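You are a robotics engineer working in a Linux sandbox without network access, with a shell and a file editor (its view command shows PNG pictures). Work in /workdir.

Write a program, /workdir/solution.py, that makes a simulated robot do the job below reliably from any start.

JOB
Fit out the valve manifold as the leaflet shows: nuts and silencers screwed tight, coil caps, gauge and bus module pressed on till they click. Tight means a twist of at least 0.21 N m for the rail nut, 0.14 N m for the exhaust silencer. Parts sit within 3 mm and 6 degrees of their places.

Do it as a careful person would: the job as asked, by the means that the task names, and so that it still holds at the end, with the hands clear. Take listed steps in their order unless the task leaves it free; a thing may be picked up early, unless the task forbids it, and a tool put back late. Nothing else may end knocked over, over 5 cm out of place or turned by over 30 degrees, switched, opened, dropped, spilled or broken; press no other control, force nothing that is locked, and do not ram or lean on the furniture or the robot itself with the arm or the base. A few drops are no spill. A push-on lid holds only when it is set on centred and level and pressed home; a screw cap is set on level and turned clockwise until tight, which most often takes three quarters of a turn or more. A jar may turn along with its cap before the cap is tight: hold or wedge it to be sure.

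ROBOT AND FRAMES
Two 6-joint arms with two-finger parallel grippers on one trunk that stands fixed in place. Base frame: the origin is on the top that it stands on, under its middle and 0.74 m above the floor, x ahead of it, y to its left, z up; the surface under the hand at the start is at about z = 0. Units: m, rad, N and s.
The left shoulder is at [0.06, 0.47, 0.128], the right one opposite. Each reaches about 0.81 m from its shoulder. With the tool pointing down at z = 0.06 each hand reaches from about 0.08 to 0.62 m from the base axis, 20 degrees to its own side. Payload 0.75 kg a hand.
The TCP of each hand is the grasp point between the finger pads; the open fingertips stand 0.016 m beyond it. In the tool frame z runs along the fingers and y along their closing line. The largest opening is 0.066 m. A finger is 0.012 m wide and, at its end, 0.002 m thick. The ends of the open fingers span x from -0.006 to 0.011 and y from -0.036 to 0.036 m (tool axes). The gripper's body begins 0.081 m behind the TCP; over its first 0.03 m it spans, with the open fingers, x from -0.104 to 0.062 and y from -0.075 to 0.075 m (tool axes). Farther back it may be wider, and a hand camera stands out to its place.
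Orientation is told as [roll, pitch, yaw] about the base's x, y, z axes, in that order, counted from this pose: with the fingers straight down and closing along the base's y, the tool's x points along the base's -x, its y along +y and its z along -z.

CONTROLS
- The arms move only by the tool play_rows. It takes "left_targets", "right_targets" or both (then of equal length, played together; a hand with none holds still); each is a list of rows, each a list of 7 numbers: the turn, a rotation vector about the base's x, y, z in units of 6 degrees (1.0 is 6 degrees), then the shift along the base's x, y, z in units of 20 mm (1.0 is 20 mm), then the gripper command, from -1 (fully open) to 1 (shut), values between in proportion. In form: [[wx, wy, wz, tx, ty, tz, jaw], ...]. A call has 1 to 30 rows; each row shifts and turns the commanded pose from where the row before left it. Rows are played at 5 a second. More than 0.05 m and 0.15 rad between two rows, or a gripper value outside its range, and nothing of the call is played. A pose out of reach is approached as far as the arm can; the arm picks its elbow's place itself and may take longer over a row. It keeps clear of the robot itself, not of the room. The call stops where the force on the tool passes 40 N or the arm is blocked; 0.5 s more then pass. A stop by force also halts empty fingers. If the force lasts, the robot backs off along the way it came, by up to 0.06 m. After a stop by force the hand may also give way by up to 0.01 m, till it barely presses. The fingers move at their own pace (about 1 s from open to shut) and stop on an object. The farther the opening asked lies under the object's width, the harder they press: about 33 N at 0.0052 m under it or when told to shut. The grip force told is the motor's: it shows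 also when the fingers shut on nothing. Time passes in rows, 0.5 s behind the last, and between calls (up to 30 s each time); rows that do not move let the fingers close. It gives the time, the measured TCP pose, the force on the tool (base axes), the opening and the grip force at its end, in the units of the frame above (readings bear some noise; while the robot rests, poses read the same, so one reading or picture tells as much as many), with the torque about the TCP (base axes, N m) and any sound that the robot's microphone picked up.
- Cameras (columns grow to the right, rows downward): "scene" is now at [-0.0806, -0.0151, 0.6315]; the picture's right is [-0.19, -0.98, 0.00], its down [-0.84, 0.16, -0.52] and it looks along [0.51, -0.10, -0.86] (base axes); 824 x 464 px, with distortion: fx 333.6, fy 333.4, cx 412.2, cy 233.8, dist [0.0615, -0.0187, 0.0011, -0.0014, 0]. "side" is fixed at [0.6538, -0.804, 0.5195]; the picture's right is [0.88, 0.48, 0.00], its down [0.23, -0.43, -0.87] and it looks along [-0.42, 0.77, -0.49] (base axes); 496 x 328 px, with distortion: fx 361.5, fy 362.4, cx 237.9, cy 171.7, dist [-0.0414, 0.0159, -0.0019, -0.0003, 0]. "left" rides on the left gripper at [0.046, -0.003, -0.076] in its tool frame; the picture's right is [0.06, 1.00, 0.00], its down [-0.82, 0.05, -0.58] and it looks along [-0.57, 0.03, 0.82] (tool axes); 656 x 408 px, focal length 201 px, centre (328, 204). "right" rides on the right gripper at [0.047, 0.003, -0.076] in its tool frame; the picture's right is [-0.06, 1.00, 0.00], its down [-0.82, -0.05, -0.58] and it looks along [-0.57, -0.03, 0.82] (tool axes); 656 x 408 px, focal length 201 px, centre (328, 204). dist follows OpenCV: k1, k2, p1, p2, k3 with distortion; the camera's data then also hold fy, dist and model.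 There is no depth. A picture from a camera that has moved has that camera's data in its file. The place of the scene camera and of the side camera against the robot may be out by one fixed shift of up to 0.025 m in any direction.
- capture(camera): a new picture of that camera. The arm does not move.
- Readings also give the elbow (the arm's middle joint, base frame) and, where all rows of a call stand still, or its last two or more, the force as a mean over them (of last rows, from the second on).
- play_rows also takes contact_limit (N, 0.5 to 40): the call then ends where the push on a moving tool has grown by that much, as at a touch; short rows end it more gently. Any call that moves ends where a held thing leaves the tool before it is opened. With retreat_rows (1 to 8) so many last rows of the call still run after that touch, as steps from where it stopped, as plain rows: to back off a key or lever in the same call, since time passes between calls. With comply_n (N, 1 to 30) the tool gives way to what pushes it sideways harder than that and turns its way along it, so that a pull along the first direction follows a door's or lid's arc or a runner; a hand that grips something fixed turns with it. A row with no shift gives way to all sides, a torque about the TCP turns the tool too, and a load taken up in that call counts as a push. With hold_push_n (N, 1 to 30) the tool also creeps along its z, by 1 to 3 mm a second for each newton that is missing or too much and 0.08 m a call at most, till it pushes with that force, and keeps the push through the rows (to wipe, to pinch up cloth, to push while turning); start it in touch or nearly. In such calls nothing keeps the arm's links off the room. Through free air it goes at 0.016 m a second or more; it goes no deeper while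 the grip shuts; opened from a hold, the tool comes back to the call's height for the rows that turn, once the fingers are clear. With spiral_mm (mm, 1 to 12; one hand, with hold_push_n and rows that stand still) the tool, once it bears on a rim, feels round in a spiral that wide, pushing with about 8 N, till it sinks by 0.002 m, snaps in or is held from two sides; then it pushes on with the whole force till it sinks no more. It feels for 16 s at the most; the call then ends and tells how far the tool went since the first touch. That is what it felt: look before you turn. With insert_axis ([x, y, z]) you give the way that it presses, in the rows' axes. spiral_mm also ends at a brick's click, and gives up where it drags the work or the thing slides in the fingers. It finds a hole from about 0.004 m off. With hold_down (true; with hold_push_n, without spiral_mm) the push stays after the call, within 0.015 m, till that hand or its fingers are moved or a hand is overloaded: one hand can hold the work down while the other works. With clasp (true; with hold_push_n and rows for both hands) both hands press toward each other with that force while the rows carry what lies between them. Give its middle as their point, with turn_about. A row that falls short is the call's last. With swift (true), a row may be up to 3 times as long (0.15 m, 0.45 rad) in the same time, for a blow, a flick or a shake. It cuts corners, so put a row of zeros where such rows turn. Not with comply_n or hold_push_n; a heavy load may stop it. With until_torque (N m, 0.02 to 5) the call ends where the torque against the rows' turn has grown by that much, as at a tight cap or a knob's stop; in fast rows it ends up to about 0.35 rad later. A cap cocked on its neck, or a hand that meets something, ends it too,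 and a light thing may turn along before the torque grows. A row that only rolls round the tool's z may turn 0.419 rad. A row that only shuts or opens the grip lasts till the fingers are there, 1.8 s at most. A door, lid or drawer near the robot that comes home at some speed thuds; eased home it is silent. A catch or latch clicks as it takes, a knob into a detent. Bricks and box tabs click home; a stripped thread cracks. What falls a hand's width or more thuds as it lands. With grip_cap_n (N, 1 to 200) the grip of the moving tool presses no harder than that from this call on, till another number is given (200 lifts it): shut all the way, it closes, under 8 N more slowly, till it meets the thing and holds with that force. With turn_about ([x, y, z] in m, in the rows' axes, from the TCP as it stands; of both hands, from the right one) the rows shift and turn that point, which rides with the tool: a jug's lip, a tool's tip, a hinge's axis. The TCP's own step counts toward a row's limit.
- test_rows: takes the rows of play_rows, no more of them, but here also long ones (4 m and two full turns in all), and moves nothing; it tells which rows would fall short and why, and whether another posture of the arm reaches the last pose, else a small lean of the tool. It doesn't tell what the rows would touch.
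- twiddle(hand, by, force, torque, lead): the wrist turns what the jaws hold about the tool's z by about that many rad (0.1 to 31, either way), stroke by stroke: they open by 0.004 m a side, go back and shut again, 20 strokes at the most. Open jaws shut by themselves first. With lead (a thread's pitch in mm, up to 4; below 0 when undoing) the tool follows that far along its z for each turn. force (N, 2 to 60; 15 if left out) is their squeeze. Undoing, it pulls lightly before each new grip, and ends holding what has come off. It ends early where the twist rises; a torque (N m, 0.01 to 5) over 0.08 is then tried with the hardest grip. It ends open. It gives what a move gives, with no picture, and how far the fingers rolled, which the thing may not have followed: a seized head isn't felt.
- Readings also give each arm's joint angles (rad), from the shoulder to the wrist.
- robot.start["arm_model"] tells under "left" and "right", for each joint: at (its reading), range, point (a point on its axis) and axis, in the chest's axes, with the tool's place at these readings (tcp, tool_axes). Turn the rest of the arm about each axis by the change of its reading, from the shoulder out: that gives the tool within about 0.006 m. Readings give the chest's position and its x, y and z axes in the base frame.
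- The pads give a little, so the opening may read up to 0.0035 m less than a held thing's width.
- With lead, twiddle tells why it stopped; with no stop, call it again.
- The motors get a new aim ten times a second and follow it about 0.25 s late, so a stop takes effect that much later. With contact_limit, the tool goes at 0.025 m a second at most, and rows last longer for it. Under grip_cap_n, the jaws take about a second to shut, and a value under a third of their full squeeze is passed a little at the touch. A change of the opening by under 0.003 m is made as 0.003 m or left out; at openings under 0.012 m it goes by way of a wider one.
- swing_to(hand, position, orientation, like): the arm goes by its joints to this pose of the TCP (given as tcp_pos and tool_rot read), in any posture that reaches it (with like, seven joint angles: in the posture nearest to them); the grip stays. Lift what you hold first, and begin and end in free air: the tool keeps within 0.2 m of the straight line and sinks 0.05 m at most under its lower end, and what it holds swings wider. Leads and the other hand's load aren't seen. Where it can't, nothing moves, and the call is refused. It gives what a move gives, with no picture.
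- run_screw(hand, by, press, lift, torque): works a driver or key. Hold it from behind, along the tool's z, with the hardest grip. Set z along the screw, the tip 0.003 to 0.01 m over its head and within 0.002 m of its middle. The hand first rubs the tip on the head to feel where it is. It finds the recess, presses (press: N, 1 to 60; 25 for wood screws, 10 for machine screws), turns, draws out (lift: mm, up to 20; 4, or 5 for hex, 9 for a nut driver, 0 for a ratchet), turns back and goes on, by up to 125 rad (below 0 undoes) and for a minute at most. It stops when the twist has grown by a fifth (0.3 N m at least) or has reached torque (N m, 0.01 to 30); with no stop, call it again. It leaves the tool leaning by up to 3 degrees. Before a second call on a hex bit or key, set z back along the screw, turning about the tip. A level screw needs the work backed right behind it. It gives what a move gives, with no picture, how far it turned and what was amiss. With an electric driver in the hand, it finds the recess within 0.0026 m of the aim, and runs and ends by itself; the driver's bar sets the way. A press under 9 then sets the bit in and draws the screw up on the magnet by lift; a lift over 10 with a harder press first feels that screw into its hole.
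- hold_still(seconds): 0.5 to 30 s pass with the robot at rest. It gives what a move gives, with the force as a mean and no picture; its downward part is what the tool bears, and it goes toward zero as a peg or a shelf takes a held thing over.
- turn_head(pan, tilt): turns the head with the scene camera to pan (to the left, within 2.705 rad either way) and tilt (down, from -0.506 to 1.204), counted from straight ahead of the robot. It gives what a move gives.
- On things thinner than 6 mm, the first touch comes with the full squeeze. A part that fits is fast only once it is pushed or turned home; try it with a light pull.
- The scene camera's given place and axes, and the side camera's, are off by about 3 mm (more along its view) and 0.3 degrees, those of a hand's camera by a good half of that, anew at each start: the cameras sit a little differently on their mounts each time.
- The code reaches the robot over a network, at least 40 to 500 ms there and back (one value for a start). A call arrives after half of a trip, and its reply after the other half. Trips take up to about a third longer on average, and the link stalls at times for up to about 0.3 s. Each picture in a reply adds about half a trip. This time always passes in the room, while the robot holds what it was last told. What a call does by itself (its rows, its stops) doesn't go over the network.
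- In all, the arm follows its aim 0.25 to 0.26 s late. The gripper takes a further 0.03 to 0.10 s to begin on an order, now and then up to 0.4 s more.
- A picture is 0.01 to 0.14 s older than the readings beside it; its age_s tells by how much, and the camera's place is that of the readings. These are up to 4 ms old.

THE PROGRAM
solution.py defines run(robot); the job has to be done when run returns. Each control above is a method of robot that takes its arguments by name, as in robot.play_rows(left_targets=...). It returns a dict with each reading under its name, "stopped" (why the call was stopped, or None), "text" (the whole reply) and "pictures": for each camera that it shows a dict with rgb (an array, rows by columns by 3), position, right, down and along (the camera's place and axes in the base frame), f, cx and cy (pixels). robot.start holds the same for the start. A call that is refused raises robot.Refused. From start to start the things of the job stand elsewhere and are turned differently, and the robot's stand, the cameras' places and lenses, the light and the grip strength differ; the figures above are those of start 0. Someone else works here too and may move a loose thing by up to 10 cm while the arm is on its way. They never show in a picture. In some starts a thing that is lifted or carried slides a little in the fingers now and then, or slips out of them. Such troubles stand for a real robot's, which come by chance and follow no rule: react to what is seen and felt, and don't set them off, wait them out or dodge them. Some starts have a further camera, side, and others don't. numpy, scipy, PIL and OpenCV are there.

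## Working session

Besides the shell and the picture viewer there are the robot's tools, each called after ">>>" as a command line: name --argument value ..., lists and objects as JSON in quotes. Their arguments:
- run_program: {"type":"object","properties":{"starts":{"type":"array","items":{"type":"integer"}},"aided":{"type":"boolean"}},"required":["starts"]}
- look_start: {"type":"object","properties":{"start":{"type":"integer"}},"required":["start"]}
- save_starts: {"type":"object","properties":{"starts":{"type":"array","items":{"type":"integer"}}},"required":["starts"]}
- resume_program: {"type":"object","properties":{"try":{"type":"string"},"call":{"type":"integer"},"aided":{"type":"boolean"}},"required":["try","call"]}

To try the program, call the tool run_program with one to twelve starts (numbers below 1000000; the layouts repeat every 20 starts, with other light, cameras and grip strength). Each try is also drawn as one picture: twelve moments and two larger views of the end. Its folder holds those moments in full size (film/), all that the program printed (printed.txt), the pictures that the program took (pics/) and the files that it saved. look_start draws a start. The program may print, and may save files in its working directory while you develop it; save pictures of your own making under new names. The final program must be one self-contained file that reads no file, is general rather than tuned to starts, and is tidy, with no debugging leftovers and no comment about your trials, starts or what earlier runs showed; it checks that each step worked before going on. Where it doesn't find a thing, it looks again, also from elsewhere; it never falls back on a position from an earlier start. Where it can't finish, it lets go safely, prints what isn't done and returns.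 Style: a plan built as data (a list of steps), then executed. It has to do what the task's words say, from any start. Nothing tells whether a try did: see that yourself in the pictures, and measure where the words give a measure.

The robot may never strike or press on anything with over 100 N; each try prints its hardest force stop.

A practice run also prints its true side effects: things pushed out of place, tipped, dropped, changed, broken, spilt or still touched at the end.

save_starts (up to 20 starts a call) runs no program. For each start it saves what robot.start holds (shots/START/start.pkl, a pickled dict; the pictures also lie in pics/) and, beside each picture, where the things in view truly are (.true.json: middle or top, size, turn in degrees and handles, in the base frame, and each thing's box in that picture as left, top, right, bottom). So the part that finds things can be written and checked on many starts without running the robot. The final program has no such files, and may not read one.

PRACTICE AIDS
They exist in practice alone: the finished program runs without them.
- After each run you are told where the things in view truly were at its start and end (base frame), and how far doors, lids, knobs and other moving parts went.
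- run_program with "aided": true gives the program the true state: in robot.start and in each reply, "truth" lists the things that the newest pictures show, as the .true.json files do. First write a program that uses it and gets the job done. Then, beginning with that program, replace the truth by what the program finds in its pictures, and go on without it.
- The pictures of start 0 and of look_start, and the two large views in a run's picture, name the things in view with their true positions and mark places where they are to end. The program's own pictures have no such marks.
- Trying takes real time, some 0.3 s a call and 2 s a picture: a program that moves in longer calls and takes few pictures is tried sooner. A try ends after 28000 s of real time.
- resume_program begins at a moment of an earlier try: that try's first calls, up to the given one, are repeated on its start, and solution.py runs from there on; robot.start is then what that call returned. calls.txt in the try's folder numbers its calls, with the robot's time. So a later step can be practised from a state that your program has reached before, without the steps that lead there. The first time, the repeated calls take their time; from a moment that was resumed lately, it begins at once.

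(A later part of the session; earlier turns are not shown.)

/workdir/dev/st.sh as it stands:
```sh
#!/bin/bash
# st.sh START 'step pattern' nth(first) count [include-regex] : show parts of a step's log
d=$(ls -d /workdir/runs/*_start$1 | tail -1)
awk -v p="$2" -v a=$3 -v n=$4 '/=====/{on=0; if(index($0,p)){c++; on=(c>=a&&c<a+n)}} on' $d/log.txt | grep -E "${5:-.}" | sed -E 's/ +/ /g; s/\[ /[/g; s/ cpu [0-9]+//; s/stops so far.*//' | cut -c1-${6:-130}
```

```bash
cd /workdir && cat src/e_arm.py
```

```text
# ---------------------------------------------------------------------------------------- arms

SHOULDERS = {"left": np.array([0.06, 0.47, 0.128]), "right": np.array([0.06, -0.47, 0.128])}
UPPER_ARM, FOREARM, HAND, BEND = 0.30585, 0.30002, 0.1997, 0.19596
WIDEST, FINGERTIP = 0.066, 0.0165


class Trouble(Exception):
    """Something didn't work out; the text says what."""


def forward(shoulder, q):
    """The tool's pose at the joint angles q."""
    swivel = rot_z(q[0])
    upper, fore = q[1] + BEND, q[1] + q[2]
    wrist = [UPPER_ARM * np.sin(upper) + FOREARM * np.sin(fore), 0,
             UPPER_ARM * np.cos(upper) + FOREARM * np.cos(fore)]
    R = swivel @ rot_y(fore) @ rot_z(q[3]) @ rot_y(q[4]) @ rot_z(q[5])
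    return pose(R, shoulder + swivel @ wrist + HAND * R[:, 2])


def backward(shoulder, T):
    """The joint angles for a tool pose, or for an array of them; too far a pose gets a straight arm."""
    wrist = T[..., :3, 3] - HAND * T[..., :3, 2] - shoulder
    x, y, z = np.moveaxis(wrist, -1, 0)
    cosine = (x * x + y * y + z * z - UPPER_ARM ** 2 - FOREARM ** 2) / (2 * UPPER_ARM * FOREARM)
    elbow, swivel = np.arccos(np.clip(cosine, -1, 1)), np.arctan2(y, x)
    upper = (np.arctan2(np.hypot(x, y), z)
             - np.arctan2(FOREARM * np.sin(elbow), UPPER_ARM + FOREARM * np.cos(elbow)))
    c1, s1, c2, s2 = (f(a)[..., None] for a in (swivel, upper + elbow) for f in (np.cos, np.sin))
    out, aside = c1 * T[..., 0, :3] + s1 * T[..., 1, :3], c1 * T[..., 1, :3] - s1 * T[..., 0, :3]
    under, ahead = c2 * out - s2 * T[..., 2, :3], s2 * out + c2 * T[..., 2, :3]
    return np.stack([swivel, upper - BEND, elbow + BEND, np.arctan2(aside[..., 2], under[..., 2]),
                     np.arccos(np.clip(ahead[..., 2], -1, 1)),
                     np.arctan2(ahead[..., 1], -ahead[..., 0])], -1)


def straight(A, B, step=0.03):
    """Poses from A to B in a line, a row apart."""
    twist = twist_between(A, B)
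    count = int(max(norm(twist[3:]) / step, norm(twist[:3]) / 0.12)) + 1
    return [blend(A, B, (k + 1) / count) for k in range(count)]


class Arm:
    """One arm. Its methods take and give true tool poses, not those that the motors report.

    errors holds what makes the two differ: the joints' offsets, the tilt and shift of the
    mounting, the links' bending, and the tilt and shift of the hand's camera.
    """

    ERROR_SPREADS = np.repeat([0.02, 0.06, 0.025, 0.04, 0.005, 0.002, 0.008, 0.003, 0.0015],
                              [3, 1, 1, 1, 3, 3, 4, 3, 3])
    STIFFNESS = np.array([43, 265, 227, 10.4, 37, 10.4])
    FRICTION = np.array([2.7, 7.5, 5.1, 3.3, 4.5, 3.8]) * 1e-3

    def __init__(self, robot, name):
        self.robot, self.name, self.shoulder = robot, name, SHOULDERS[name]
        self.errors = np.zeros(len(self.ERROR_SPREADS))
        self.clicks, self.bloom = 0, BLOOM
        self.read(robot.start)
        self.nominal_mount = inverse(self.reading) @ camera_pose(robot.start["pictures"][name])
        self.drag = np.zeros(6)
        self.aim = self.aim_for(self.joints)
        self.jaw = WIDEST
        self.load, self.hold, self.dropped = None, None, None
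        self.elbow_room = 0.09

    def read(self, reply):
        roll, pitch, yaw = reply[f"{self.name}_tool_rot"]
        self.reading = pose(rot_z(yaw) @ rot_y(pitch) @ rot_x(roll) @ DOWNWARD,
                            reply[f"{self.name}_tcp_pos"])
        self.joints = backward(self.shoulder, self.reading)
        self.opening = reply[f"{self.name}_opening"]
        self.force = np.array(reply[f"{self.name}_contact_force"])  # DEV
        self.twist = reply[f"{self.name}_ft_torque"][2]
        heard = str(reply.get("heard"))
        self.clicks += heard.count("snap") + heard.count("click") - heard.count("pop")
        self.reply = reply

    @staticmethod
    def offsets(q, errors):
        upper, fore, hand = np.sin([q[1] + BEND, q[1] + q[2], q[1] + q[2] + q[4]])
        return errors[:6] + [0, errors[12] * upper + errors[13] * fore, errors[14] * fore,
                             0, errors[15] * hand, 0]

    def tool_at(self, q, errors):
        return (nudge(errors[6:12], self.shoulder)
                @ forward(self.shoulder, q + self.offsets(q, errors)))

    def mount_at(self, errors):
        return self.nominal_mount @ nudge(errors[16:], np.zeros(3))

    @property
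    def tool(self):
        return self.tool_at(self.joints, self.errors)

    @property
    def mount(self):
        return self.mount_at(self.errors)

    def body(self):
        """The arm's shapes with their poses."""
        q = self.joints + self.errors[:6]
        upper = pose(rot_z(q[0]) @ rot_y(q[1]), self.shoulder)
        fore = upper @ pose(rot_y(q[2]), UPPER_ARM * rot_y(BEND)[:, 2])
        return list(zip(LINKS, (upper, fore, self.tool))) + fingers(self.tool, self.opening)

    def joints_for(self, T):
        q = backward(self.shoulder, inverse(nudge(self.errors[6:12], self.shoulder)) @ T)
        return q - self.offsets(q - self.errors[:6], self.errors)

    def aim_for(self, q, push=0.0):
        """Where to aim so that the joints get to q against weight and friction, and push down.

        drag tells for each joint which way it is turning; push is in newtons.
        """
        upper, fore, hand = np.sin([q[1] + BEND, q[1] + q[2], q[1] + q[2] + q[4]])
        weight = 1e-3 * np.array([0, 27.7 * upper + 28.2 * fore + 4.7 * hand - 7,
                                  26.5 * fore + 3 * hand - 15.7,
                                  -12 * np.sin(q[3]) * np.sin(q[4]), 5.3 * hand, 0])
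        lead = self.drag * (self.FRICTION + 0.36 * np.abs(weight)) - 0.64 * weight
        if push:
            *heights, here = (forward(self.shoulder, q + step)[2, 3] for step in 1e-4 * np.eye(7, 6))
            lead += push * (here - np.array(heights)) / 1e-4 / self.STIFFNESS
        return forward(self.shoulder, q + lead)

    def row(self, twist=np.zeros(6)):
        return [*(twist / np.repeat([6 * DEG, 0.02], 3)).tolist(), float(1 - 2 * self.jaw / WIDEST)]

    def rows_to(self, aim):
        twist, self.aim = twist_between(self.aim, aim), aim
        count = int(max(norm(twist[:3]) / 0.148, norm(twist[3:]) / 0.049)) + 1
        return [self.row(twist / count)] * count

    def outcome(self, reply):
        """Takes in the reply to a move; tells whether the move ran to its end."""
        self.read(reply)
        trace(self)  # DEV
        short = "out of reach" in reply["text"]
        if short or "is now the measured one" in reply["text"]:
            self.aim = self.reading
        if self.load and ("left the tool" in reply["text"] or self.opening < 6 * MM):
            self.load, self.dropped = None, self.load
            raise Trouble(f"the {self.dropped.kind.name} slipped out of the fingers")
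        return not (short or reply["stopped"])

    def play(self, rows, **options):
        key, batches = f"{self.name}_targets", [rows[k:k + 30] for k in range(0, len(rows), 30)]
        try:
            return all(self.outcome(self.robot.play_rows(**{key: batch}, **options))
                       for batch in batches)
        except self.robot.Refused as refusal:
            self.aim = self.aim_for(self.joints)
            raise Trouble(f"a move was refused: {refusal}") from refusal

    def swing(self, aim):
        """Sets the aim outright, which also rids it of any drift; it has to be close by."""
        R = aim[:3, :3] @ DOWNWARD
        angles = np.arctan2([R[2, 1], -R[2, 0], R[1, 0]], [R[2, 2], norm(R[:2, 0]), R[0, 0]])
        try:
            reply = self.robot.swing_to(hand=self.name, position=aim[:3, 3].tolist(),
                                        orientation=angles.tolist(),
                                        like=list(self.reply[f"{self.name}_joint angles"]))
        except self.robot.Refused:
            return self.play(self.rows_to(aim) + [self.row()] * 3)
        self.aim = aim
        return self.outcome(reply)

    def follow(self, path, free=True, push=0.0):
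        """Moves along a path of poses, which ends either in free air or against something."""
        aims, course = [], self.joints
        for q in map(self.joints_for, path):
            self.drag, course = np.clip(0.3 * self.drag + (q - course) / 2e-3, -1, 1), q
            aims.append(self.aim_for(q, push))
        rows = [row for aim in aims[:len(aims) - free] for row in self.rows_to(aim)]
        return self.play(rows) and self.swing(aims[-1]) if free else self.play(rows + [self.row()])

    def move(self, T, step=0.03, **options):
        return self.follow(straight(self.tool, T, step), **options)

    def settle(self, T, within, tries=3):
        """Moves to a pose till the tool is that near to it; tells whether it got there."""
        for left in range(tries, -1, -1):
            miss = twist_between(self.tool, T)
            if max(norm(miss[3:5]), abs(miss[5]) / 2, norm(miss[:3]) * 0.04) < within:
                return True
            if not left or not self.move(T, 0.01):
                return False

    def strain(self, T):
        """How awkward a tool pose, or each of an array, is for the arm; over 1 is out of bounds."""
        swivel, shoulder, elbow, fore, wrist, roll = np.moveaxis(backward(self.shoulder, T), -1, 0)
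        outward = -np.sin(swivel) * np.sign(self.shoulder[1])
        radius = norm(T[..., :2, 3] - HAND * T[..., :2, 2] - self.shoulder[:2], axis=-1)
        nearness = [(1.15 - elbow) / 0.3, (0.25 - radius) / 0.06, (wrist - 1.95) / 0.17,
                    (0.6 - wrist) / 0.3, (np.abs(roll) - 2.6) / 0.22,
                    1 + (-0.3 * np.sin(shoulder) * outward - self.elbow_room) / 0.04,
                    (np.abs(swivel) - 1.9) / 0.4, (np.abs(fore) - 1.5) / 0.4]
        return np.maximum(np.max(nearness, axis=0), 0)

    def eased(self, T, pivot=0.0):
        """The pose, leant about a point on its axis as far as it takes to reach it well."""
        axis, centre = unit(np.cross(UP, T[:3, 3] - self.shoulder)), apply(T, UP * pivot)
        angles = np.arange(-50, 51, 2) * DEG
        poses = np.array([nudge(np.r_[axis * a, 0, 0, 0], centre) @ T for a in angles])
        return poses[np.argmin(np.maximum(self.strain(poses), 0.9) + 0.3 * np.abs(angles))]

    def viewpoint(self, target, distance, roll, tilt=(0, 0)):
        """A tool pose from which the camera sees a target clear of the fingers."""
        swivel = np.arctan2(*(target - self.shoulder)[1::-1])
        R = rot_z(swivel) @ rot([tilt[1], -tilt[0], 0]) @ DOWNWARD @ rot_z(roll)
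        return pose(R, target - R @ (distance * rot_y(-14 * DEG)[:, 2] + self.mount[:3, 3]))

    def sweep(self, A, B, inset=0.0):
        """Poses from A to B with every joint turning evenly, drawn in by inset, and not dipping."""
        a, b = backward(self.shoulder, A), backward(self.shoulder, B)
        path = [A]
        for share in np.linspace(0, 1, 161):
            T = forward(self.shoulder, a + share * (b - a))
            T[:2, 3] -= inset * np.sin(np.pi * share) * unit(T[:2, 3] - self.shoulder[:2])
            T[2, 3] = max(T[2, 3], min(A[2, 3], B[2, 3]))
            twist = twist_between(path[-1], T)
            if norm(twist[:3]) > 0.115 or norm(twist[3:]) > 0.036:
                path.append(T)
        return path[1:] + [B]

    def route(self, start, goal, height, inset=0.0):
        """A path that rises to a height, crosses over and comes down."""
        over = [T if T[2, 3] >= height else self.eased(shift(z=height - T[2, 3]) @ T)
                for T in (start, goal)]
        return straight(start, over[0]) + self.sweep(*over, inset) + straight(over[1], goal)

    def roll(self, angle, step=0.4, **options):
        """Rolls the tool about its own axis."""
        count, twist = int(abs(angle) / step) + 1, np.r_[self.aim[:3, 2] * angle, 0, 0, 0]
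        self.aim = nudge(twist, self.aim[:3, 3]) @ self.aim
        self.drag[5] = np.sign(angle)
        return self.play([self.row(twist / count)] * count, **options)

    def relax(self):
        """Takes all push off the tool where it is."""
        self.drag[:] = 0
        self.swing(self.aim_for(self.joints))

    def set_jaw(self, opening):
        if abs(min(opening, WIDEST) - self.jaw) > MM:
            self.jaw = min(opening, WIDEST)
            self.play([self.row()])

    def picture(self, placed):
        data = self.robot.capture(camera=self.name)["pictures"][self.name]
        own = fingers(inverse(self.mount), self.opening)
        return Picture(data, self.tool @ self.mount, own, placed, self.bloom)


class Calibration:
    """Fits the arms' errors and the manifold's place to the views that the hands had of it."""

    PLACE_FREEDOM = np.diag([0, 0, 0.3 * DEG, 0.012, 0.012, 0.002])[:, 2:]
    SCATTER = np.diag([0.05 * DEG] * 3 + [0.2 * MM] * 3) ** 2

    def __init__(self, arms, rough):
        self.arms, self.rough, self.manifold = arms, rough, rough
        self.size = len(Arm.ERROR_SPREADS)
        self.state = np.zeros(2 * self.size + self.PLACE_FREEDOM.shape[1])
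        self.covariance = np.eye(len(self.state))
        self.views = []

    def slots(self, arm):
        first = self.arms.index(arm) * self.size
        return np.r_[first:first + self.size, 2 * self.size:len(self.state)]

    def place(self, values):
        return nudge(self.PLACE_FREEDOM @ values, self.rough[:3, 3]) @ self.rough

    def expected(self, arm, q, values):
        """The pose against the manifold of a frame that rides with the camera, near the TCP."""
        errors = values[:self.size] * Arm.ERROR_SPREADS
        return (inverse(self.place(values[self.size:])) @ arm.tool_at(q, errors)
                @ arm.mount_at(errors) @ inverse(arm.nominal_mount))

    def linearised(self, arm, q):
        values = self.state[self.slots(arm)]
        T = self.expected(arm, q, values)
        slopes = [twist_between(T, self.expected(arm, q, values + step)) / 1e-3
                  for step in np.eye(len(values)) * 1e-3]
        return values, T, np.array(slopes).T

    def freedom(self, arm):
        """The twists about the TCP by which the arm's camera is now in doubt."""
        slopes = np.kron(np.eye(2), self.manifold[:3, :3]) @ self.linearised(arm, arm.joints)[2]
        covariance = self.covariance[np.ix_(self.slots(arm), self.slots(arm))]
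        return np.linalg.cholesky(4 * slopes @ covariance @ slopes.T + 12 * self.SCATTER)

    def add(self, arm, camera, doubt):
        """Takes in that the arm's camera was seen to be at a pose, with a covariance."""
        turn = np.kron(np.eye(2), self.manifold[:3, :3])
        seen = inverse(self.manifold) @ camera @ inverse(arm.nominal_mount)
        weight = np.linalg.inv(2 * turn.T @ doubt @ turn + self.SCATTER)
        self.views.append([arm, arm.joints, seen, weight, self.linearised(arm, arm.joints)])
        for _ in range(3):
            self.refit()
        self.manifold = self.place(self.state[2 * self.size:])
        for each in self.arms:
            each.errors = self.state[self.slots(each)][:self.size] * Arm.ERROR_SPREADS

    def refit(self):
        information, gradient = np.eye(len(self.state)), -self.state
        for view in self.views:
            arm, q, seen, weight, (values, _, _) = view
            slots = self.slots(arm)
            if norm(self.state[slots] - values) > 0.5:
                view[-1] = self.linearised(arm, q)
            values, expected, slopes = view[-1]
            miss = twist_between(expected, seen) - slopes @ (self.state[slots] - values)
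            if view is not self.views[-1]:
                weight = weight / (1 + miss @ weight @ miss / 25)
            information[np.ix_(slots, slots)] += slopes.T @ weight @ slopes
            gradient[slots] += slopes.T @ weight @ miss
        self.covariance = np.linalg.inv(information)
        self.state = self.state + self.covariance @ gradient
```

```bash
cd /workdir && dev/st.sh 137 'press on gauge' 1 2 '.' 230 | tail -42
```

```text
===== press on gauge (the gauge port)
 choose right cost 3.4 the gauge port [133.7 -355.9 -0.5] slant 17
1132.4 l n13 [356.9 444.3 252.3] F [12. -1. 7.] Mz 0.05 op 64.2/0
1133.3 l n0 [357.9 446.9 252. ] F [-5. -0. -4.] Mz 0.05 op 64.2/0
1136.2 r n10 [135.2 -353.8 104.5] F [1. -1. 7.] Mz -0.01 op 30.0/0
1137.2 r n0 [135.9 -353.5 79. ] F [-1. 2. 7.] Mz 0.00 op 30.0/0
1138.5 r n1 [137. -349.8 77.5] F [1. 4. -1.] Mz 0.07 op 57.6/0
 pic 130
 check gauge 0.88 d=0.15 [134.1 -355.3 0.5] moved [0.4 0.6 1. ] lean 0
 check coil cap 0.92 d=0.18 [185.2 -405.3 -0.8] moved [1. 0.3 -0.3] lean 0
 check coil cap 0.81 d=0.19 [122. -211. -1.8] moved [-0. 1.5 -1.3] lean 0
1140.1 r n2 [137.9 -349.2 75.6] F [8. 7. -10.] Mz 0.11 op 58.2/0 right hand out of reach, approached as far as the arm can: row 2 (row 2: the arm would meet the robot's body; short by 0.004 m and 0.052 rad) stopped in row 2 (right
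1141.0 r n4 [138.1 -349.1 75.7] F [5. 8. -1.] Mz 0.10 op 58.5/0 right hand out of reach, approached as far as the arm can: row 1 (row 1: the arm would meet the robot's body; short by 0.009 m and 0.052 rad)
 pick miss [0.2 6. 40.2] cost 2.6
1142.0 r n0 [138.6 -349.4 76.4] F [10. 6. -15.] Mz 0.14 op 58.2/0
TROUBLE the fingers missed the gauge
===== press on gauge (the gauge port)
 choose right cost 2.9 the gauge port [134.1 -355.3 0.5] slant 30
1148.8 r n30 [137. -354.3 101.4] F [1. 1. 7.] Mz 0.09 op 59.1/0
REFUSED it found no way there; nothing moved
1150.0 r n4 [136.8 -354.6 100.6] F [1. 1. 8.] Mz 0.06 op 59.1/0 right hand out of reach, approached as far as the arm can: row 1 (row 1: the arm would meet the robot's body; short by 0.025 m and 0.0 rad)
1150.9 r n0 [136.8 -354.7 100.5] F [1. 2. -1.] Mz 0.06 op 59.1/0
TROUBLE the right arm was stopped on its way
```

```bash
cd /workdir && cat src/h_grasp.py src/i_handling.py
```

```text
# -------------------------------------------------------------------------------------- grasps

@dataclass
class Grasp:
    """How an arm takes a part to a seat; hold is the part's pose in the tool frame."""
    arm: Arm
    width: float
    hold: np.ndarray
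    pick: np.ndarray
    pick_opening: float
    seat: Seat
    drop_opening: float
    cost: float


def hand_gap(tool, opening, placed, floor=0.0):
    """How near the gripper comes to the table or to any of the placed shapes."""
    points = apply(tool, HAND_POINTS + HAND_SIDES * opening)
    table = (points[:, 2] - HAND_MARGINS).min() - floor
    return table if table < -2 * MM else min(gap_to(points, placed, HAND_MARGINS), table)


def awkwardness(arm, tools):
    """A cost for each of an array of tool poses; infinite where the arm can't work so."""
    strain, slant = arm.strain(tools), np.arccos(np.clip(-tools[..., 2, 2], -1, 1))
    usable = (strain < 1) & (slant < 62 * DEG) & (np.abs(tools[..., 2, 1]) < 0.5)
    roll = backward(arm.shoulder, tools)[..., 5]
    cost = strain ** 2 + slant + slant ** 2 + 8 * np.abs(tools[..., 2, 1]) + 0.02 * roll ** 2
    return np.where(usable, cost, np.inf)


class Planner:
    """Works out how to take one part to a seat, if need be by way of other places."""

    PITCHES = (*range(-180, 180, 15), -52, -38, -8, 8, 38, 52)
    # Beside a wall the fingers come in canted; the part lines up with them as they shut.
    CANTS = np.array([0, -9, 9, -18, 18]) * DEG
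    # By how many mm each finger may stand off the part, the room that it then needs, and the cost.
    PICK_SPARES = ((9, 2.0, 0), (6, 1.5, 0.4), (3.5, 1, 1.2), (2.5, -1, 6))
    DROP_SPARES = ((5, 2.0, 0), (3.5, 1, 0.2), (2.5, 0, 1))
    EASY, HOPELESS = 4, 50

    def __init__(self, bench, part):
        self.bench, self.part, self.kind = bench, part, part.kind
        self.placed, self.known = bench.obstacles(but=part), {}
        self.turns = self.kind.twins(np.eye(4))
        holds = []
        for (place, axis, width, dislike), flip, pitch, depth in itertools.product(
                self.kind.grips, (0, 180), self.PITCHES, (8, 12)):
            R = rot_z((flip + 90 * (axis != "y")) * DEG) @ DOWNWARD @ rot_y(pitch * DEG)
            canted = [pose(R @ rot_x(cant), np.array(place) * MM)
                      @ shift(z=-(depth + abs(cant) * (width / 2 + 4)) * MM) for cant in self.CANTS]
            holds.append((canted, width * MM, dislike + depth / 4 - 2))
        self.tools, self.widths, self.dislikes = map(np.array, zip(*holds))

    def room_to_open(self, tool, width, spares, floor=0.0):
        """The widest opening for which the fingers have room, and a cost for having little."""
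        key = (tool.round(4) + 0.0).tobytes(), spares
            self.known[key] = None, np.inf
            shut = hand_gap(tool, width, self.placed, floor)
            for spare, least, cost in spares:
                opening = min(width + 2 * spare * MM, WIDEST)
                if shut > least * MM and hand_gap(tool, opening, self.placed, floor) > least * MM:
                    self.known[key] = opening, cost
                    break

    def roomiest(self, tools, costs, limit, *needs):
        """The cost, index and opening of the cheapest of some tool poses, counting their room."""
        best = np.inf, None, None
        for k in np.argsort(costs):
            if costs[k] >= min(limit, best[0]):
                break
            opening, extra = self.room_to_open(tools[k], *needs)
            if costs[k] + extra < best[0]:
                best = costs[k] + extra, k, opening
        return best

    def grasp(self, start, seats, limit=HOPELESS):
        """The easiest way to take the part from a pose to one of some seats, or None."""
        tools, turns, dislikes, seats = self.tools, self.turns, self.dislikes, self.twins(seats)
        if all(seat.dial for seat in seats):
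            eyes = tools[:, 0] @ self.bench.arms[0].mount
            dislikes = dislikes + 4 * (eyes[:, 2, 3] < self.kind.shape.high[2] + 0.03)
            tools, turns = np.concatenate(turns[:len(turns) // 2, None, None] @ tools), turns[:1]
        widths, dislikes = np.resize(self.widths, len(tools)), np.resize(dislikes, len(tools))
        picks = (start @ turns @ tools[:, :, None]).reshape(len(tools), -1, 4, 4)
        drops = np.array([self.bench.goal(seat) for seat in seats]) @ tools[:, :1]
        best, floor = None, min(apply(start, self.kind.shape.corners)[:, 2].min(), 0)
        for arm in self.bench.arms:
            travel = 0.1 * norm(picks[..., :3, :] - arm.tool[:3], axis=(-2, -1))
            pick_costs = awkwardness(arm, picks) + travel + dislikes[:, None]
            for tool in self.part.missed_from:
                pick_costs += norm((picks - tool)[..., :3, :] * [1, 1, 1, 8], axis=(-2, -1)) < 0.3
            drop_costs = 1.5 * awkwardness(arm, drops)
            bounds = pick_costs.min(1) + drop_costs.min(1)
            for hold in np.argsort(bounds):
                if bounds[hold] >= limit:
                    break
                width = widths[hold]
                cost, pick, pick_opening = self.roomiest(
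                    picks[hold], pick_costs[hold], limit, width, self.PICK_SPARES, floor)
                extra, drop, drop_opening = self.roomiest(
                    drops[hold], drop_costs[hold], limit - cost, width, self.DROP_SPARES)
                if cost + extra < limit:
                    limit = cost + extra
                    held = inverse(tools[hold, 0])
                    best = Grasp(arm, width, held, picks[hold, pick], pick_opening, seats[drop],
                                 drop_opening, limit)
        return best

    def twins(self, seats):
        return [replace(seat, place=seat.place @ turn)
                for seat in seats for turn in (self.turns[:1] if seat.dial else self.turns)]

    @cached_property
    def free_spots(self):
        """Some clear places on the table: between the arms, and in easy reach of each."""
        level = self.bench.manifold[2, 3]
        grid = np.mgrid[0.1:0.5:0.02, -0.44:0.45:0.02, level:level + 1].reshape(3, -1).T
        probes = grid + UP * 4 * MM
        room = np.min([shape.distance(apply(inverse(T), probes)) for shape, T in self.placed], 0)
        cramped = 3 * np.maximum(0.055 - room + min(self.kind.shape.radius, 0.05), 0)
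        ranges = np.array([norm((grid - arm.shoulder)[:, :2], axis=1) for arm in self.bench.arms])
        spots = []
        for cost in (ranges.max(0), *(np.abs(ranges - 0.38) + 0.2 * np.abs(grid[:, 1]))):
            cost = np.where(room > 0.04, cost + cramped, np.inf)
            for _ in range(2):
                if np.isfinite(cost.min()):
                    spots.append(grid[cost.argmin()])
                    cost[norm(grid - spots[-1], axis=1) < 0.07] = np.inf
        return [inverse(self.bench.manifold) @ shift(*spot) for spot in spots]

    def on_table(self, rests, angles):
        """Seats on the table in which the part has room."""
        seats = [Seat("the table", self.kind, spot @ pose(rot_z(angle * DEG)) @ rest)
                 for spot in self.free_spots for rest in rests for angle in angles]
        return [seat for seat in seats
                if clearance(self.kind.shape, self.bench.goal(seat), self.placed) > 0.01]

    @cached_property
    def stands(self):
        """Seats in which the part can be set down upright; one with a stem needs a hole."""
        if not self.kind.stem:
            return self.on_table(self.kind.rests[:1], range(0, 360 // self.kind.folds, 30))
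        holes = [np.r_[at, RACK_TOP] * MM for at in RACK_HOLES]
        others = [part.middle for part in self.bench.lying() if part is not self.part]
        return [Seat("the rack", self.kind, shift(*hole - UP * self.kind.stem), self.kind.stem)
                for hole in holes
                if all(norm((p - apply(self.bench.manifold, hole))[:2]) > 0.04 for p in others)]

    @cached_property
    def beds(self):
        """Seats in which the part can be laid down in other ways."""
        return self.on_table(self.kind.rests[1:], range(0, 360, 45))

    def by_way_of(self, stops, seats, limit=HOPELESS):
        """The first grasp of the easiest way to some seats that leads over one of some stops."""
        best = None
        for stop in stops if seats else ():
            first = self.grasp(self.part.pose, [stop], limit)
            second = first and self.grasp(self.bench.goal(stop), seats, limit - first.cost)
            if second:
                limit = first.cost + second.cost
                best = replace(first, cost=limit)
        return best

    def first_move(self, seat):
        """The grasp with which to begin taking the part to a seat, or None."""
        direct = self.grasp(self.part.pose, [seat])
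        if direct and direct.cost < self.EASY:
            return direct
        return (self.by_way_of(self.stands, [seat], direct.cost - 1 if direct else self.HOPELESS)
                or direct
                or self.by_way_of(self.beds, [seat] + self.stands[::2])
                or self.by_way_of(self.beds[::3], self.beds[::7]))

    def spare_seat(self, arm):
        """A seat in which an arm can leave the part as it now holds it, and the opening there."""
        for seats in map(self.twins, (self.stands, self.beds)):
            tools = np.array([self.bench.goal(seat) @ inverse(arm.hold) for seat in seats])
            costs = awkwardness(arm, tools) if seats else []
            for k in np.argsort(costs)[:np.isfinite(costs).sum()]:
                opening, _ = self.room_to_open(tools[k], arm.opening + 2 * MM, self.DROP_SPARES)
                if opening:
                    return seats[k], opening
        raise Trouble(f"there is nowhere to leave the {self.kind.name}")


# ------------------------------------------------------------------------------------ handling

def raised(T, height):
    return shift(z=height) @ T


class Handler:
    """Moves the arms about the bench: to look, to pick parts up and to bring them somewhere."""

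    HEADROOM = 0.108
    # Views of the manifold for the calibration: (mm along it, distance, roll, tilt out, tilt aside).
    VIEWS = ((80, 0.24, -55, 5, 0), (70, 0.19, -140, 10, 0), (90, 0.19, -40, 0, 20),
             (50, 0.19, 40, 25, 0), (80, 0.19, 125, 10, -15))

    def __init__(self, robot):
        self.robot = robot
        self.arms = [Arm(robot, name) for name in SHOULDERS]
        self.bench = None

    def get_bearings(self):
        """Finds the manifold, calibrates both arms against it and surveys the table."""
        for arm in self.arms:
            arm.follow(arm.route(arm.tool, self.parking(arm), 0.2))
        data = self.robot.capture(camera="scene")["pictures"]["scene"]
        manifold = find_manifold(Picture(data))
        if manifold is None:
            raise Trouble("the manifold is not in sight")
        self.bench = Bench(self.arms, manifold, find_leaflet(Picture(data), manifold))
        for arm in self.arms:
            arm.elbow_room = 0.17 + manifold[1, 3] * np.sign(arm.shoulder[1])
            self.tour(arm, self.VIEWS)
        picture = self.bench.overview(self.robot.capture(camera="scene")["pictures"]["scene"])
        self.bench.leaflet = inverse(self.bench.manifold) @ find_leaflet(picture, self.bench.manifold)
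        self.bench.survey(picture)

    def tour(self, arm, views):
        """Pictures of the manifold from several sides; each improves the arm's calibration."""
        side, pictures = np.sign(arm.shoulder[1]), []
        for along, distance, roll, *tilt in views:
            target = apply(self.bench.manifold, [-side * along * MM, 0, DECK * MM])
            T = arm.viewpoint(target, distance, side * roll * DEG, np.array(tilt) * DEG)
            self.travel(arm, arm.eased(raised(T, max(0.125 - T[2, 3], 0))))
            arm.set_jaw(WIDEST)
            pictures.append(self.bench.look(arm))
        self.park(arm)
        return pictures

    @staticmethod
    def parking(arm):
        return pose(DOWNWARD, arm.shoulder * [1, 0.95, 0] + [0.3, 0, 0.25])

    def park(self, arm):
        if norm(arm.tool[:3, 3] - self.parking(arm)[:3, 3]) > 0.05:
            self.travel(arm, self.parking(arm))

    def make_room(self, arm):
        for other in self.arms:
            if other is not arm and not other.load:
                self.park(other)

    def stand_clear(self):
        for arm in self.arms if self.bench else ():
            self.park(arm)

    def in_the_way_of(self, arm):
        """What an arm has to keep clear of; the other arm makes room unless it holds something."""
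        placed = self.bench.obstacles()
        for other in self.arms:
            if other is not arm and other.load:
                placed += other.body() + [(HAND_ROOM, other.tool),
                                          (other.load.kind.shape, other.tool @ other.hold)]
        return placed

    def travel(self, arm, goal):
        """Takes a hand, with its load, over everything on the table to a pose."""
        if norm(goal - self.parking(arm)) > 0:
            self.make_room(arm)
        start, placed = arm.tool, self.in_the_way_of(arm)
        load = apply(arm.hold, arm.load.kind.shape.corners) if arm.load else HAND_POINTS[:6]
        height = self.HEADROOM + max(-(load @ T[2, :3]).min() for T in (start, goal))

        def gap(path):
            return min(min(hand_gap(T, arm.jaw, placed), gap_to(apply(T, load), placed)) for T in path)

        wanted = min(12 * MM, gap([start, goal]) - 2 * MM)
        ways = [arm.route(start, goal, height + extra, inset)
                for extra in (0, 0.08) for inset in (0, 0.12)]
        if norm(twist_between(start, goal) / np.repeat([1.0, 0.05], 3)) < 1:
            ways.insert(0, arm.sweep(start, goal))
        way = next((way for way in ways if gap(way) > wanted), None) or max(ways, key=gap)
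        if not arm.follow(way):
            arm.relax()
            raise Trouble(f"the {arm.name} arm was stopped on its way")

    def view(self, target, distance=0.17):
        """A picture of a point from the free hand that gets there more easily, or None."""
        options = [(arm, arm.viewpoint(target, distance, roll * DEG, (tilt * DEG, 0)), tilt)
                   for arm in self.arms if not arm.load for roll in range(-120, 121, 60)
                   for tilt in range(-30, 61, 15)]
        options.sort(key=lambda o: o[0].strain(o[1]) + abs(o[2]) / 30 + 0.1 * norm(o[1] - o[0].tool))
        for arm, T, _ in options:
            if arm.strain(T) < 1 and hand_gap(T, WIDEST, self.in_the_way_of(arm)) > 0.025:
                self.travel(arm, T)
                arm.set_jaw(WIDEST)
                return self.bench.look(arm)
        return None

    def survey_near(self, target, distance=0.17):
        picture = self.view(target, distance)
        if picture:
            self.bench.survey(picture, within=1.5 * distance)

    def survey_all(self, camera):
        self.stand_clear()
        self.bench.survey(self.bench.overview(self.robot.capture(camera=camera)["pictures"][camera]))

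    def survey_deck(self):
        """Looks whether the rail has come to lie along the manifold."""
        pictures = [picture for arm in self.arms for picture in self.tour(arm, self.VIEWS[::4])]
        T = find_rail_on(self.bench.manifold, pictures, self.bench.placed())
        if T is not None:
            self.bench.parts.append(Part(RAIL, T, self.bench.CLOSE))
            log('  found on deck', T[:3, 3] / MM, 'lean %.0f' % (lean(T) / DEG), truth_near(RAIL.name, T[:3, 3]))  # DEV

    def surveys(self, kind):
        """Surveys one place after another, the likeliest first, and pauses after each."""
        bench = self.bench
        last = bench.manifold[:3, 3]
        if kind is RAIL and kind in bench.upset:
            yield self.survey_deck()
        for part in [part for part in bench.ruled_out if part.kind is kind][-1:]:
            last = part.middle * [1, 1, 0]
            yield self.survey_near(last, 0.23)
        for camera in sorted({"scene", "side"} & set(self.robot.start["pictures"])):
            yield self.survey_all(camera)
        for part in bench.loose():
            if part.kind.colour in lookalikes(kind.colour) and part.seen_from > bench.CLOSE:
                yield self.survey_near(part.middle)
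        grid = np.mgrid[-0.48:0.49:0.16, -0.18:0.19:0.18, 0:1].reshape(3, -1).T
        for target in sorted(apply(bench.manifold, grid), key=lambda point: norm(point - last)):
            yield self.survey_near(target, 0.23)

    def search(self, kind):
        """Looks about till all parts of a kind are known; those that turn up are seen from near."""
        bench, known = self.bench, list(self.bench.parts)
        for _ in self.surveys(kind) if bench.missing(kind) else ():
            for part in bench.loose(kind):
                if part not in known and part.seen_from > bench.CLOSE:
                    self.survey_near(part.middle)
            if not bench.missing(kind):
                return

    def choose(self, seat):
        """The loose part that is best taken to a seat, and the first grasp of it."""
        bench = self.bench
        self.search(seat.kind)

        def effort(planner):
            grasp = planner.grasp(planner.part.pose, [seat])
            in_the_way = gap_to(planner.part.middle[None], bench.placed()[:1]) < 0.03
            return not (in_the_way and planner.part.middle[2] > DECK * MM), grasp.cost if grasp else np.inf

        for planner in sorted((Planner(bench, part) for part in bench.loose(seat.kind)), key=effort):
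            grasp = planner.first_move(seat)
            if grasp:
                log('  choose', grasp.arm.name, 'cost %.1f' % grasp.cost, grasp.seat.name, planner.part.pose[:3, 3] / MM, 'slant %.0f' % (180 - lean(grasp.pick) / DEG))  # DEV
                return planner.part, grasp
        for part in bench.loose(seat.kind):
            bench.forget(part)
        raise Trouble(f"no {seat.kind.name} was found that can be gripped")

    def approach(self, part, grasp):
        """Brings a hand over a part and has a close look; gives the grasp as it then has to be."""
        bench, name = self.bench, part.kind.name
        for looks in range(5):
            arm = grasp.arm
            over = arm.eased(raised(grasp.pick, max(0.04, 0.075 - grasp.pick[2, 3])))
            miss = twist_between(arm.tool, over)
            if looks and norm(miss[3:]) < 0.015 and norm(miss[:3]) < 0.3:
                return grasp
            self.travel(arm, over)
            arm.set_jaw(max(grasp.pick_opening, 0.05))
            part.seen_from = 1.0
            bench.survey(bench.look(arm), within=0.22)
            if part in bench.parts and part.seen_from > bench.CLOSE:
                self.survey_near(part.middle)
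            if part not in bench.parts:
                raise Trouble(f"the {name} is not where it was")
            grasp = Planner(bench, part).grasp(part.pose, [grasp.seat])
            if grasp is None:
                raise Trouble(f"the {name} can't be gripped as planned")
        raise Trouble(f"the {name} can't be made out")

    def pick(self, part, grasp):
        """Picks a part up; gives the grasp that was used."""
        grasp = self.approach(part, grasp)
        arm, over = grasp.arm, grasp.arm.tool
        arm.set_jaw(grasp.pick_opening)
        arm.settle(raised(grasp.pick, min(0.026, over[2, 3] - grasp.pick[2, 3])), 1.5 * MM)
        arm.settle(grasp.pick, 0.9 * MM)
        log('  pick miss', twist_between(grasp.pick, arm.tool)[3:] / MM, 'cost %.1f' % grasp.cost)  # DEV
        miss = apply(inverse(arm.tool), grasp.pick[:3, 3])
        if norm(miss) < 4 * MM:
            arm.set_jaw(0)
            if abs(arm.opening + 1.5 * MM - grasp.width) < 4 * MM:
                arm.load, arm.hold = part, shift(*miss * [1, 0, 1]) @ grasp.hold
                return grasp
            arm.set_jaw(grasp.pick_opening)
        arm.move(over)
        part.missed_from += (grasp.pick,)
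        self.bench.upset.add(part.kind)
        if part.kind is RAIL:
            self.bench.forget(part)
        raise Trouble(f"the fingers missed the {part.kind.name}")

    def level_rail(self, arm):
        """Lifts the rail's lower end, since the rail jams on a stud if it goes up aslant."""
        low, high = sorted(apply(arm.tool @ arm.hold, RAIL_ENDS), key=lambda end: end[2])
        if high[2] - low[2] > 8 * MM:
            turn = rot_between(unit(low - high), unit((low - high) * [1, 1, 0]))
            arm.move(nudge(np.r_[rotvec(turn), 0, 0, 0], high) @ arm.tool, 4 * MM)

    def sight_rail(self, arm):
        """Has the other hand look at an end of the rail; the hand that holds it sees neither well."""
        T = arm.tool @ arm.hold
        end = max(RAIL_ENDS, key=lambda end: norm(apply(T, end) - arm.shoulder))
        picture = self.view(apply(T, 1.2 * end)) or self.view(apply(T, 1.5 * end))
        if picture:
            freedom = np.kron(np.eye(2), T[:3, :3]) @ leeway((0.3, 0.3, 0.2), (5, 0.3, 0.7))
            others = self.bench.placed() + arm.body()
            fits = [refine(picture, RAIL.shape, T @ shift(x * MM), others, freedom)
                    for x in range(-20, 21, 4)]
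            score, seen = max(fits, key=lambda fit: fit[0])
            log('  sight', np.array([f[0] for f in fits]) * 100, off(seen, T), truth_near(RAIL.name, T[:3, 3]), seen[:3, 3] / MM)  # DEV
            keep(picture, self.bench, arm)  # DEV
            if score > 0.6:
                arm.hold = inverse(arm.tool) @ seen
        self.make_room(arm)

    def lower(self, arm, seat):
        """Brings the load over a seat and lowers it till it rests on something."""
        bench, shape = self.bench, seat.kind.shape
        foot = shape.corners[shape.corners[:, 2] < MM]

        def at(height):
            return raised(bench.goal(seat), height) @ inverse(arm.hold)

        def look():
            picture = bench.look(arm)
            if seat.dial:
                log('  needle', off(by_needle(picture, arm.tool @ arm.hold), arm.tool @ arm.hold))  # DEV
                arm.hold = inverse(arm.tool) @ by_needle(picture, arm.tool @ arm.hold)
            if arm.strain(at(seat.entry)) > 1.5 or hand_gap(at(0), arm.opening, bench.obstacles()) < -3 * MM:
                raise Trouble(f"the {seat.kind.name} has shifted too far in the fingers")

        def miss():
            return apply(arm.tool @ arm.hold, foot) - apply(bench.goal(seat), foot)

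        if seat.kind is RAIL:
            self.level_rail(arm)
        self.travel(arm, arm.eased(at(seat.entry + 18 * MM)))
        for height in (12, 7):
            look()
            self.travel(arm, at(seat.entry + height * MM))
        look()
        if seat.kind is RAIL and seat.entry:
            self.sight_rail(arm)
        for height in np.geomspace(4, 1.2, 6 if seat.entry else 1):
            arm.move(at(seat.entry + height * MM))
            if norm(miss()[:, :2], axis=1).max() < 0.4 * MM + shape.radius / 400:
                break
        log('  hover', off(arm.tool @ arm.hold, bench.goal(seat)), 'slant %.0f' % (180 - lean(arm.tool) / DEG))  # DEV
        count = 2 + int((seat.entry - seat.rest) / (3 * MM))
        for height in np.linspace(seat.entry - MM, seat.rest - 2 * MM, count):
            moved = arm.move(at(height), free=False)
            log('   down', off(arm.tool @ arm.hold, bench.goal(seat)), 'to %.1f' % (height / MM))  # DEV
            if not moved or miss()[:, 2].mean() > height + 3 * MM:
                break

    def is_in(self, arm, seat):
        """Looks whether the load has gone into a seat."""
        self.bench.look(arm, touching=True)
        log('  lowered', seat.kind.name, self.bench.sits(seat, arm.tool @ arm.hold), off(arm.tool @ arm.hold, self.bench.goal(seat)), truth_near(seat.kind.name, arm.tool[:3, 3]))  # DEV
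        return self.bench.sits(seat, arm.tool @ arm.hold)

    def insert(self, arm, seat):
        """Puts the load into a seat, feeling round for the way in if it catches on the rim."""
        clicks = arm.clicks
        for width in (0, 3, 4, 0, 6, 8):
            self.lower(arm, seat)
            if not seat.entry or arm.clicks > clicks or self.is_in(arm, seat):
                return
            if width:
                arm.play([arm.row()] * 2, hold_push_n=6, spiral_mm=width, insert_axis=[0, 0, -1])
                if arm.clicks > clicks or self.is_in(arm, seat):
                    return
            arm.relax()
        raise Trouble(f"the {seat.kind.name} does not go into {seat.name}")

    def withdraw(self, arm, opening):
        """Opens the fingers and lifts them clear."""
        arm.load = None
        arm.relax()
        arm.set_jaw(opening)
        near = raised(arm.tool, 0.02)
        arm.follow(straight(arm.tool, near, 0.01) + straight(near, arm.eased(raised(near, 0.025))))

    def let_go(self, arm, opening):
        """Leaves the load where it is and looks how it has come to rest."""
        part, part.pose = arm.load, arm.tool @ arm.hold
        self.withdraw(arm, opening)
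        picture = self.bench.look(arm)
        if not self.bench.locate(picture, part):
            self.bench.check(picture, part)

    def recover(self):
        """Frees both hands after some trouble."""
        for arm in self.arms:
            if arm.dropped:
                arm.dropped.pose = arm.tool @ arm.hold
                self.bench.forget(arm.dropped)
                self.bench.upset.add(arm.dropped.kind)
                arm.dropped = None
                arm.relax()
                arm.move(arm.eased(raised(arm.tool, 0.04)))
            elif arm.load:
                seat, opening = Planner(self.bench, arm.load).spare_seat(arm)
                self.insert(arm, seat)
                self.let_go(arm, opening)
```

```bash
cd /workdir && tail -22 runs/026_start137/log.txt | cut -c1-250; grep -l "meet the robot" runs/*/log.txt; grep -h "meet the robot" runs/0[12]*/log.txt | grep -oE "^[0-9.]+ [lr] .*\] F" | awk '{$1="";print}' | sed -E 's/ +/ /g' | cut -c1-50 | uniq | head -40; cat dev/mv.py; cat dev/trace.py | head -80
```

```text
TROUBLE the right arm was stopped on its way
===== press on gauge (the gauge port)
  choose right cost 2.7 the gauge port [ 134.1 -355.3    0.5] slant 30
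REFUSED it found no way there; nothing moved
1163.3 r n4 [ 141.8 -351.3   96.5] F [1. 0. 7.] Mz 0.01 op 59.1/0 right hand out of reach, approached as far as the arm can: row 1 (row 1: the arm would meet the robot's body; short by 0.022 m and 0.035 rad)
1164.2 r n0 [ 141.8 -351.3   96.4] F [ 2.  3. -0.] Mz 0.01 op 59.1/0
TROUBLE the right arm was stopped on its way
===== press on gauge (the gauge port)
  choose right cost 2.7 the gauge port [ 134.1 -355.3    0.5] slant 30
REFUSED it found no way there; nothing moved
1165.5 r n4 [ 142.1 -351.1   95.8] F [ 1. -1.  6.] Mz 0.11 op 59.1/0 right hand out of reach, approached as far as the arm can: row 1 (row 1: the arm would meet the robot's body; short by 0.024 m and 0.035 rad)
1166.4 r n0 [ 142.  -351.2   95.7] F [ 2.  2. -0.] Mz 0.02 op 59.1/0
TROUBLE the right arm was stopped on its way
===== press on gauge (the gauge port)
  choose right cost 2.7 the gauge port [ 134.1 -355.3    0.5] slant 30
REFUSED it found no way there; nothing moved
1167.7 r n4 [ 142.5 -351.1   94.6] F [1. 0. 7.] Mz 0.01 op 59.1/0 right hand out of reach, approached as far as the arm can: row 1 (row 1: the arm would meet the robot's body; short by 0.02 m and 0.035 rad)
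1168.6 r n0 [ 142.4 -351.2   94.5] F [ 2.  1. -1.] Mz 0.00 op 59.1/0
TROUBLE the right arm was stopped on its way
===== stand clear
1175.2 r n29 [ 360.6 -447.3  251.1] F [-11.   0.  -9.] Mz 0.04 op 59.1/0
1176.2 r n0 [ 361.  -447.4  251.2] F [2. 1. 5.] Mz -0.05 op 59.1/0
runs/021_start27/log.txt
runs/022_start104/log.txt
runs/024_start113/log.txt
runs/026_start137/log.txt
 l n2 [138. 24.4 30.1] F
 l n30 [106.2 -18.4 24.9] F
 l n4 [99.5 37. 27.3] F
 r n2 [ 137.9 -349.2 75.6] F
 r n4 [ 138.1 -349.1 75.7] F
 r n4 [ 136.8 -354.6 100.6] F
 r n4 [ 137.8 -354.2 99.8] F
 r n4 [ 138.6 -353.7 99.4] F
 r n4 [ 139.6 -353. 98.3] F
 r n4 [ 140.2 -352.3 97.7] F
 r n4 [ 141.2 -351.9 97.3] F
 r n4 [ 141.8 -351.3 96.5] F
 r n4 [ 142.1 -351.1 95.8] F
 r n4 [ 142.5 -351.1 94.6] F
import pickle,sys,numpy as np
np.set_printoptions(precision=1,suppress=True,linewidth=220)
def moves(run):
    out=[]
    with open(f'/workdir/runs/{run}/moves.pkl','rb') as f:
        while True:
            try: out.append(pickle.load(f))
            except Exception: break
    return out
if __name__=='__main__':
    run,t0,t1=sys.argv[1],float(sys.argv[2]),float(sys.argv[3])
    sys.path.insert(0,'/workdir/dev')
    from sol import *
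    for m in moves(run):
        r=m['reply'];a=m['arm']
        if t0<=r['clock']<=t1:
            lag=twist_between(m['reading'],m['aim'])
            print('%.1f'%r['clock'],a[0],len(m['rows']),m['by'][-1][:6],m['reading'][:3,3]*1e3,'lag',(lag[:3]*1e3).round(),lag[3:]*1e3,'q6 %.3f'%backward(SHOULDERS[a],m['reading'])[5],'F',np.array(r[a+'_contact_force']).round(),'M',(np.array(r[a+'_ft_torque'])*100).round(),'op %.1f'%(r[a+'_opening']*1e3),(r['stopped'] or '')[:20])
import pickle,time,os,traceback
np.set_printoptions(precision=1,suppress=True,linewidth=200)
_LOG=open('log.txt','w'); _N=[0]; _T={}
def log(*a): print(*a,file=_LOG,flush=True)
_STD=('_tcp_pos','_tool_rot','_contact_force','_ft_torque','_opening','_finger_force','_joint angles','_elbow','chest','head pan','clock','joints allow','_mean force','stops so far')
_BIN=open('moves.pkl','wb')
def trace(arm):
    r=arm.reply; extra=[l for l in r['text'].splitlines() if not any(k in l.split(':')[0] for k in _STD)]
    opts=dict(_T['call']);rows=opts.pop(arm.name+'_targets',[])
    pickle.dump(dict(arm=arm.name,rows=rows,opts=opts,reply={k:v for k,v in r.items() if k not in('truth','pictures')},aim=arm.aim,drag=arm.drag.copy(),reading=arm.reading,load=arm.load and arm.load.kind.name,by=[f.name for f in traceback.extract_stack()[-7:-3]]),_BIN);_BIN.flush()
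    log('%.1f'%r['clock'],arm.name[0],'n%d'%len(rows),*[f'{k}={v}' for k,v in opts.items()],arm.tool[:3,3]*1e3,'F',arm.force.round(),'Mz %.2f'%r[arm.name+'_ft_torque'][2],'op %.1f/%.0f'%(arm.opening*1e3,r[arm.name+'_finger_force']),*extra)
def keep(pic,bench,arm):
    _N[0]+=1; os.makedirs('k',exist_ok=True)
    names={id(k.shape):k.name for k in KINDS}|{id(s):'L%d'%i for i,s in enumerate(LINKS)}|{id(s):'F%d'%i for i,s in FINGERS.items()}
    d=dict(data=pic.data,pose=pic.pose,riders=[(names[id(s)],T) for s,T in pic.riders],manifold=bench.manifold,leaflet=bench.leaflet,parts=[(p.kind.name,p.pose,p.fitted,p.seen_from) for p in bench.lying()],truth=_T.get('truth'))
    if arm: d|=dict(tool=arm.tool,opening=arm.opening,load=arm.load and arm.load.kind.name,hold=arm.hold,arm=arm.name)
    pickle.dump(d,open('k/%03d.pkl'%_N[0],'wb')); log('  pic',_N[0],'cpu %.0f'%time.process_time()); return _N[0]
class Spy:
    def __init__(s,r): s.r=r
    def __getattr__(s,k): return getattr(s.r,k)
    def play_rows(s,**k): _T['call']=k; return s.r.play_rows(**k)
    def swing_to(s,**k):
        _T['call']={}
        try: return s.r.swing_to(**k)
        except s.r.Refused as e: log('REFUSED',e); raise
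    def capture(s,**k):
        o=s.r.capture(**k); _T['truth']=o.get('truth'); ('heard' in o['text']) and log('CAPTURE',o['text']); return o
def truth_near(name,p):
    c=[t for t in _T.get('truth') or [] if t['name']==name]
    if not c: return None
    t=min(c,key=lambda t:norm(np.array(t['centre'])-p)); return t['centre'],t['yaw'],t['tilt'],t.get('foot_top_z')
def off(T,G):
    tw=twist_between(G,T); return 'r%s t%s'%(G[:3,:3].T@tw[:3]/DEG,G[:3,:3].T@tw[3:]/MM)
```

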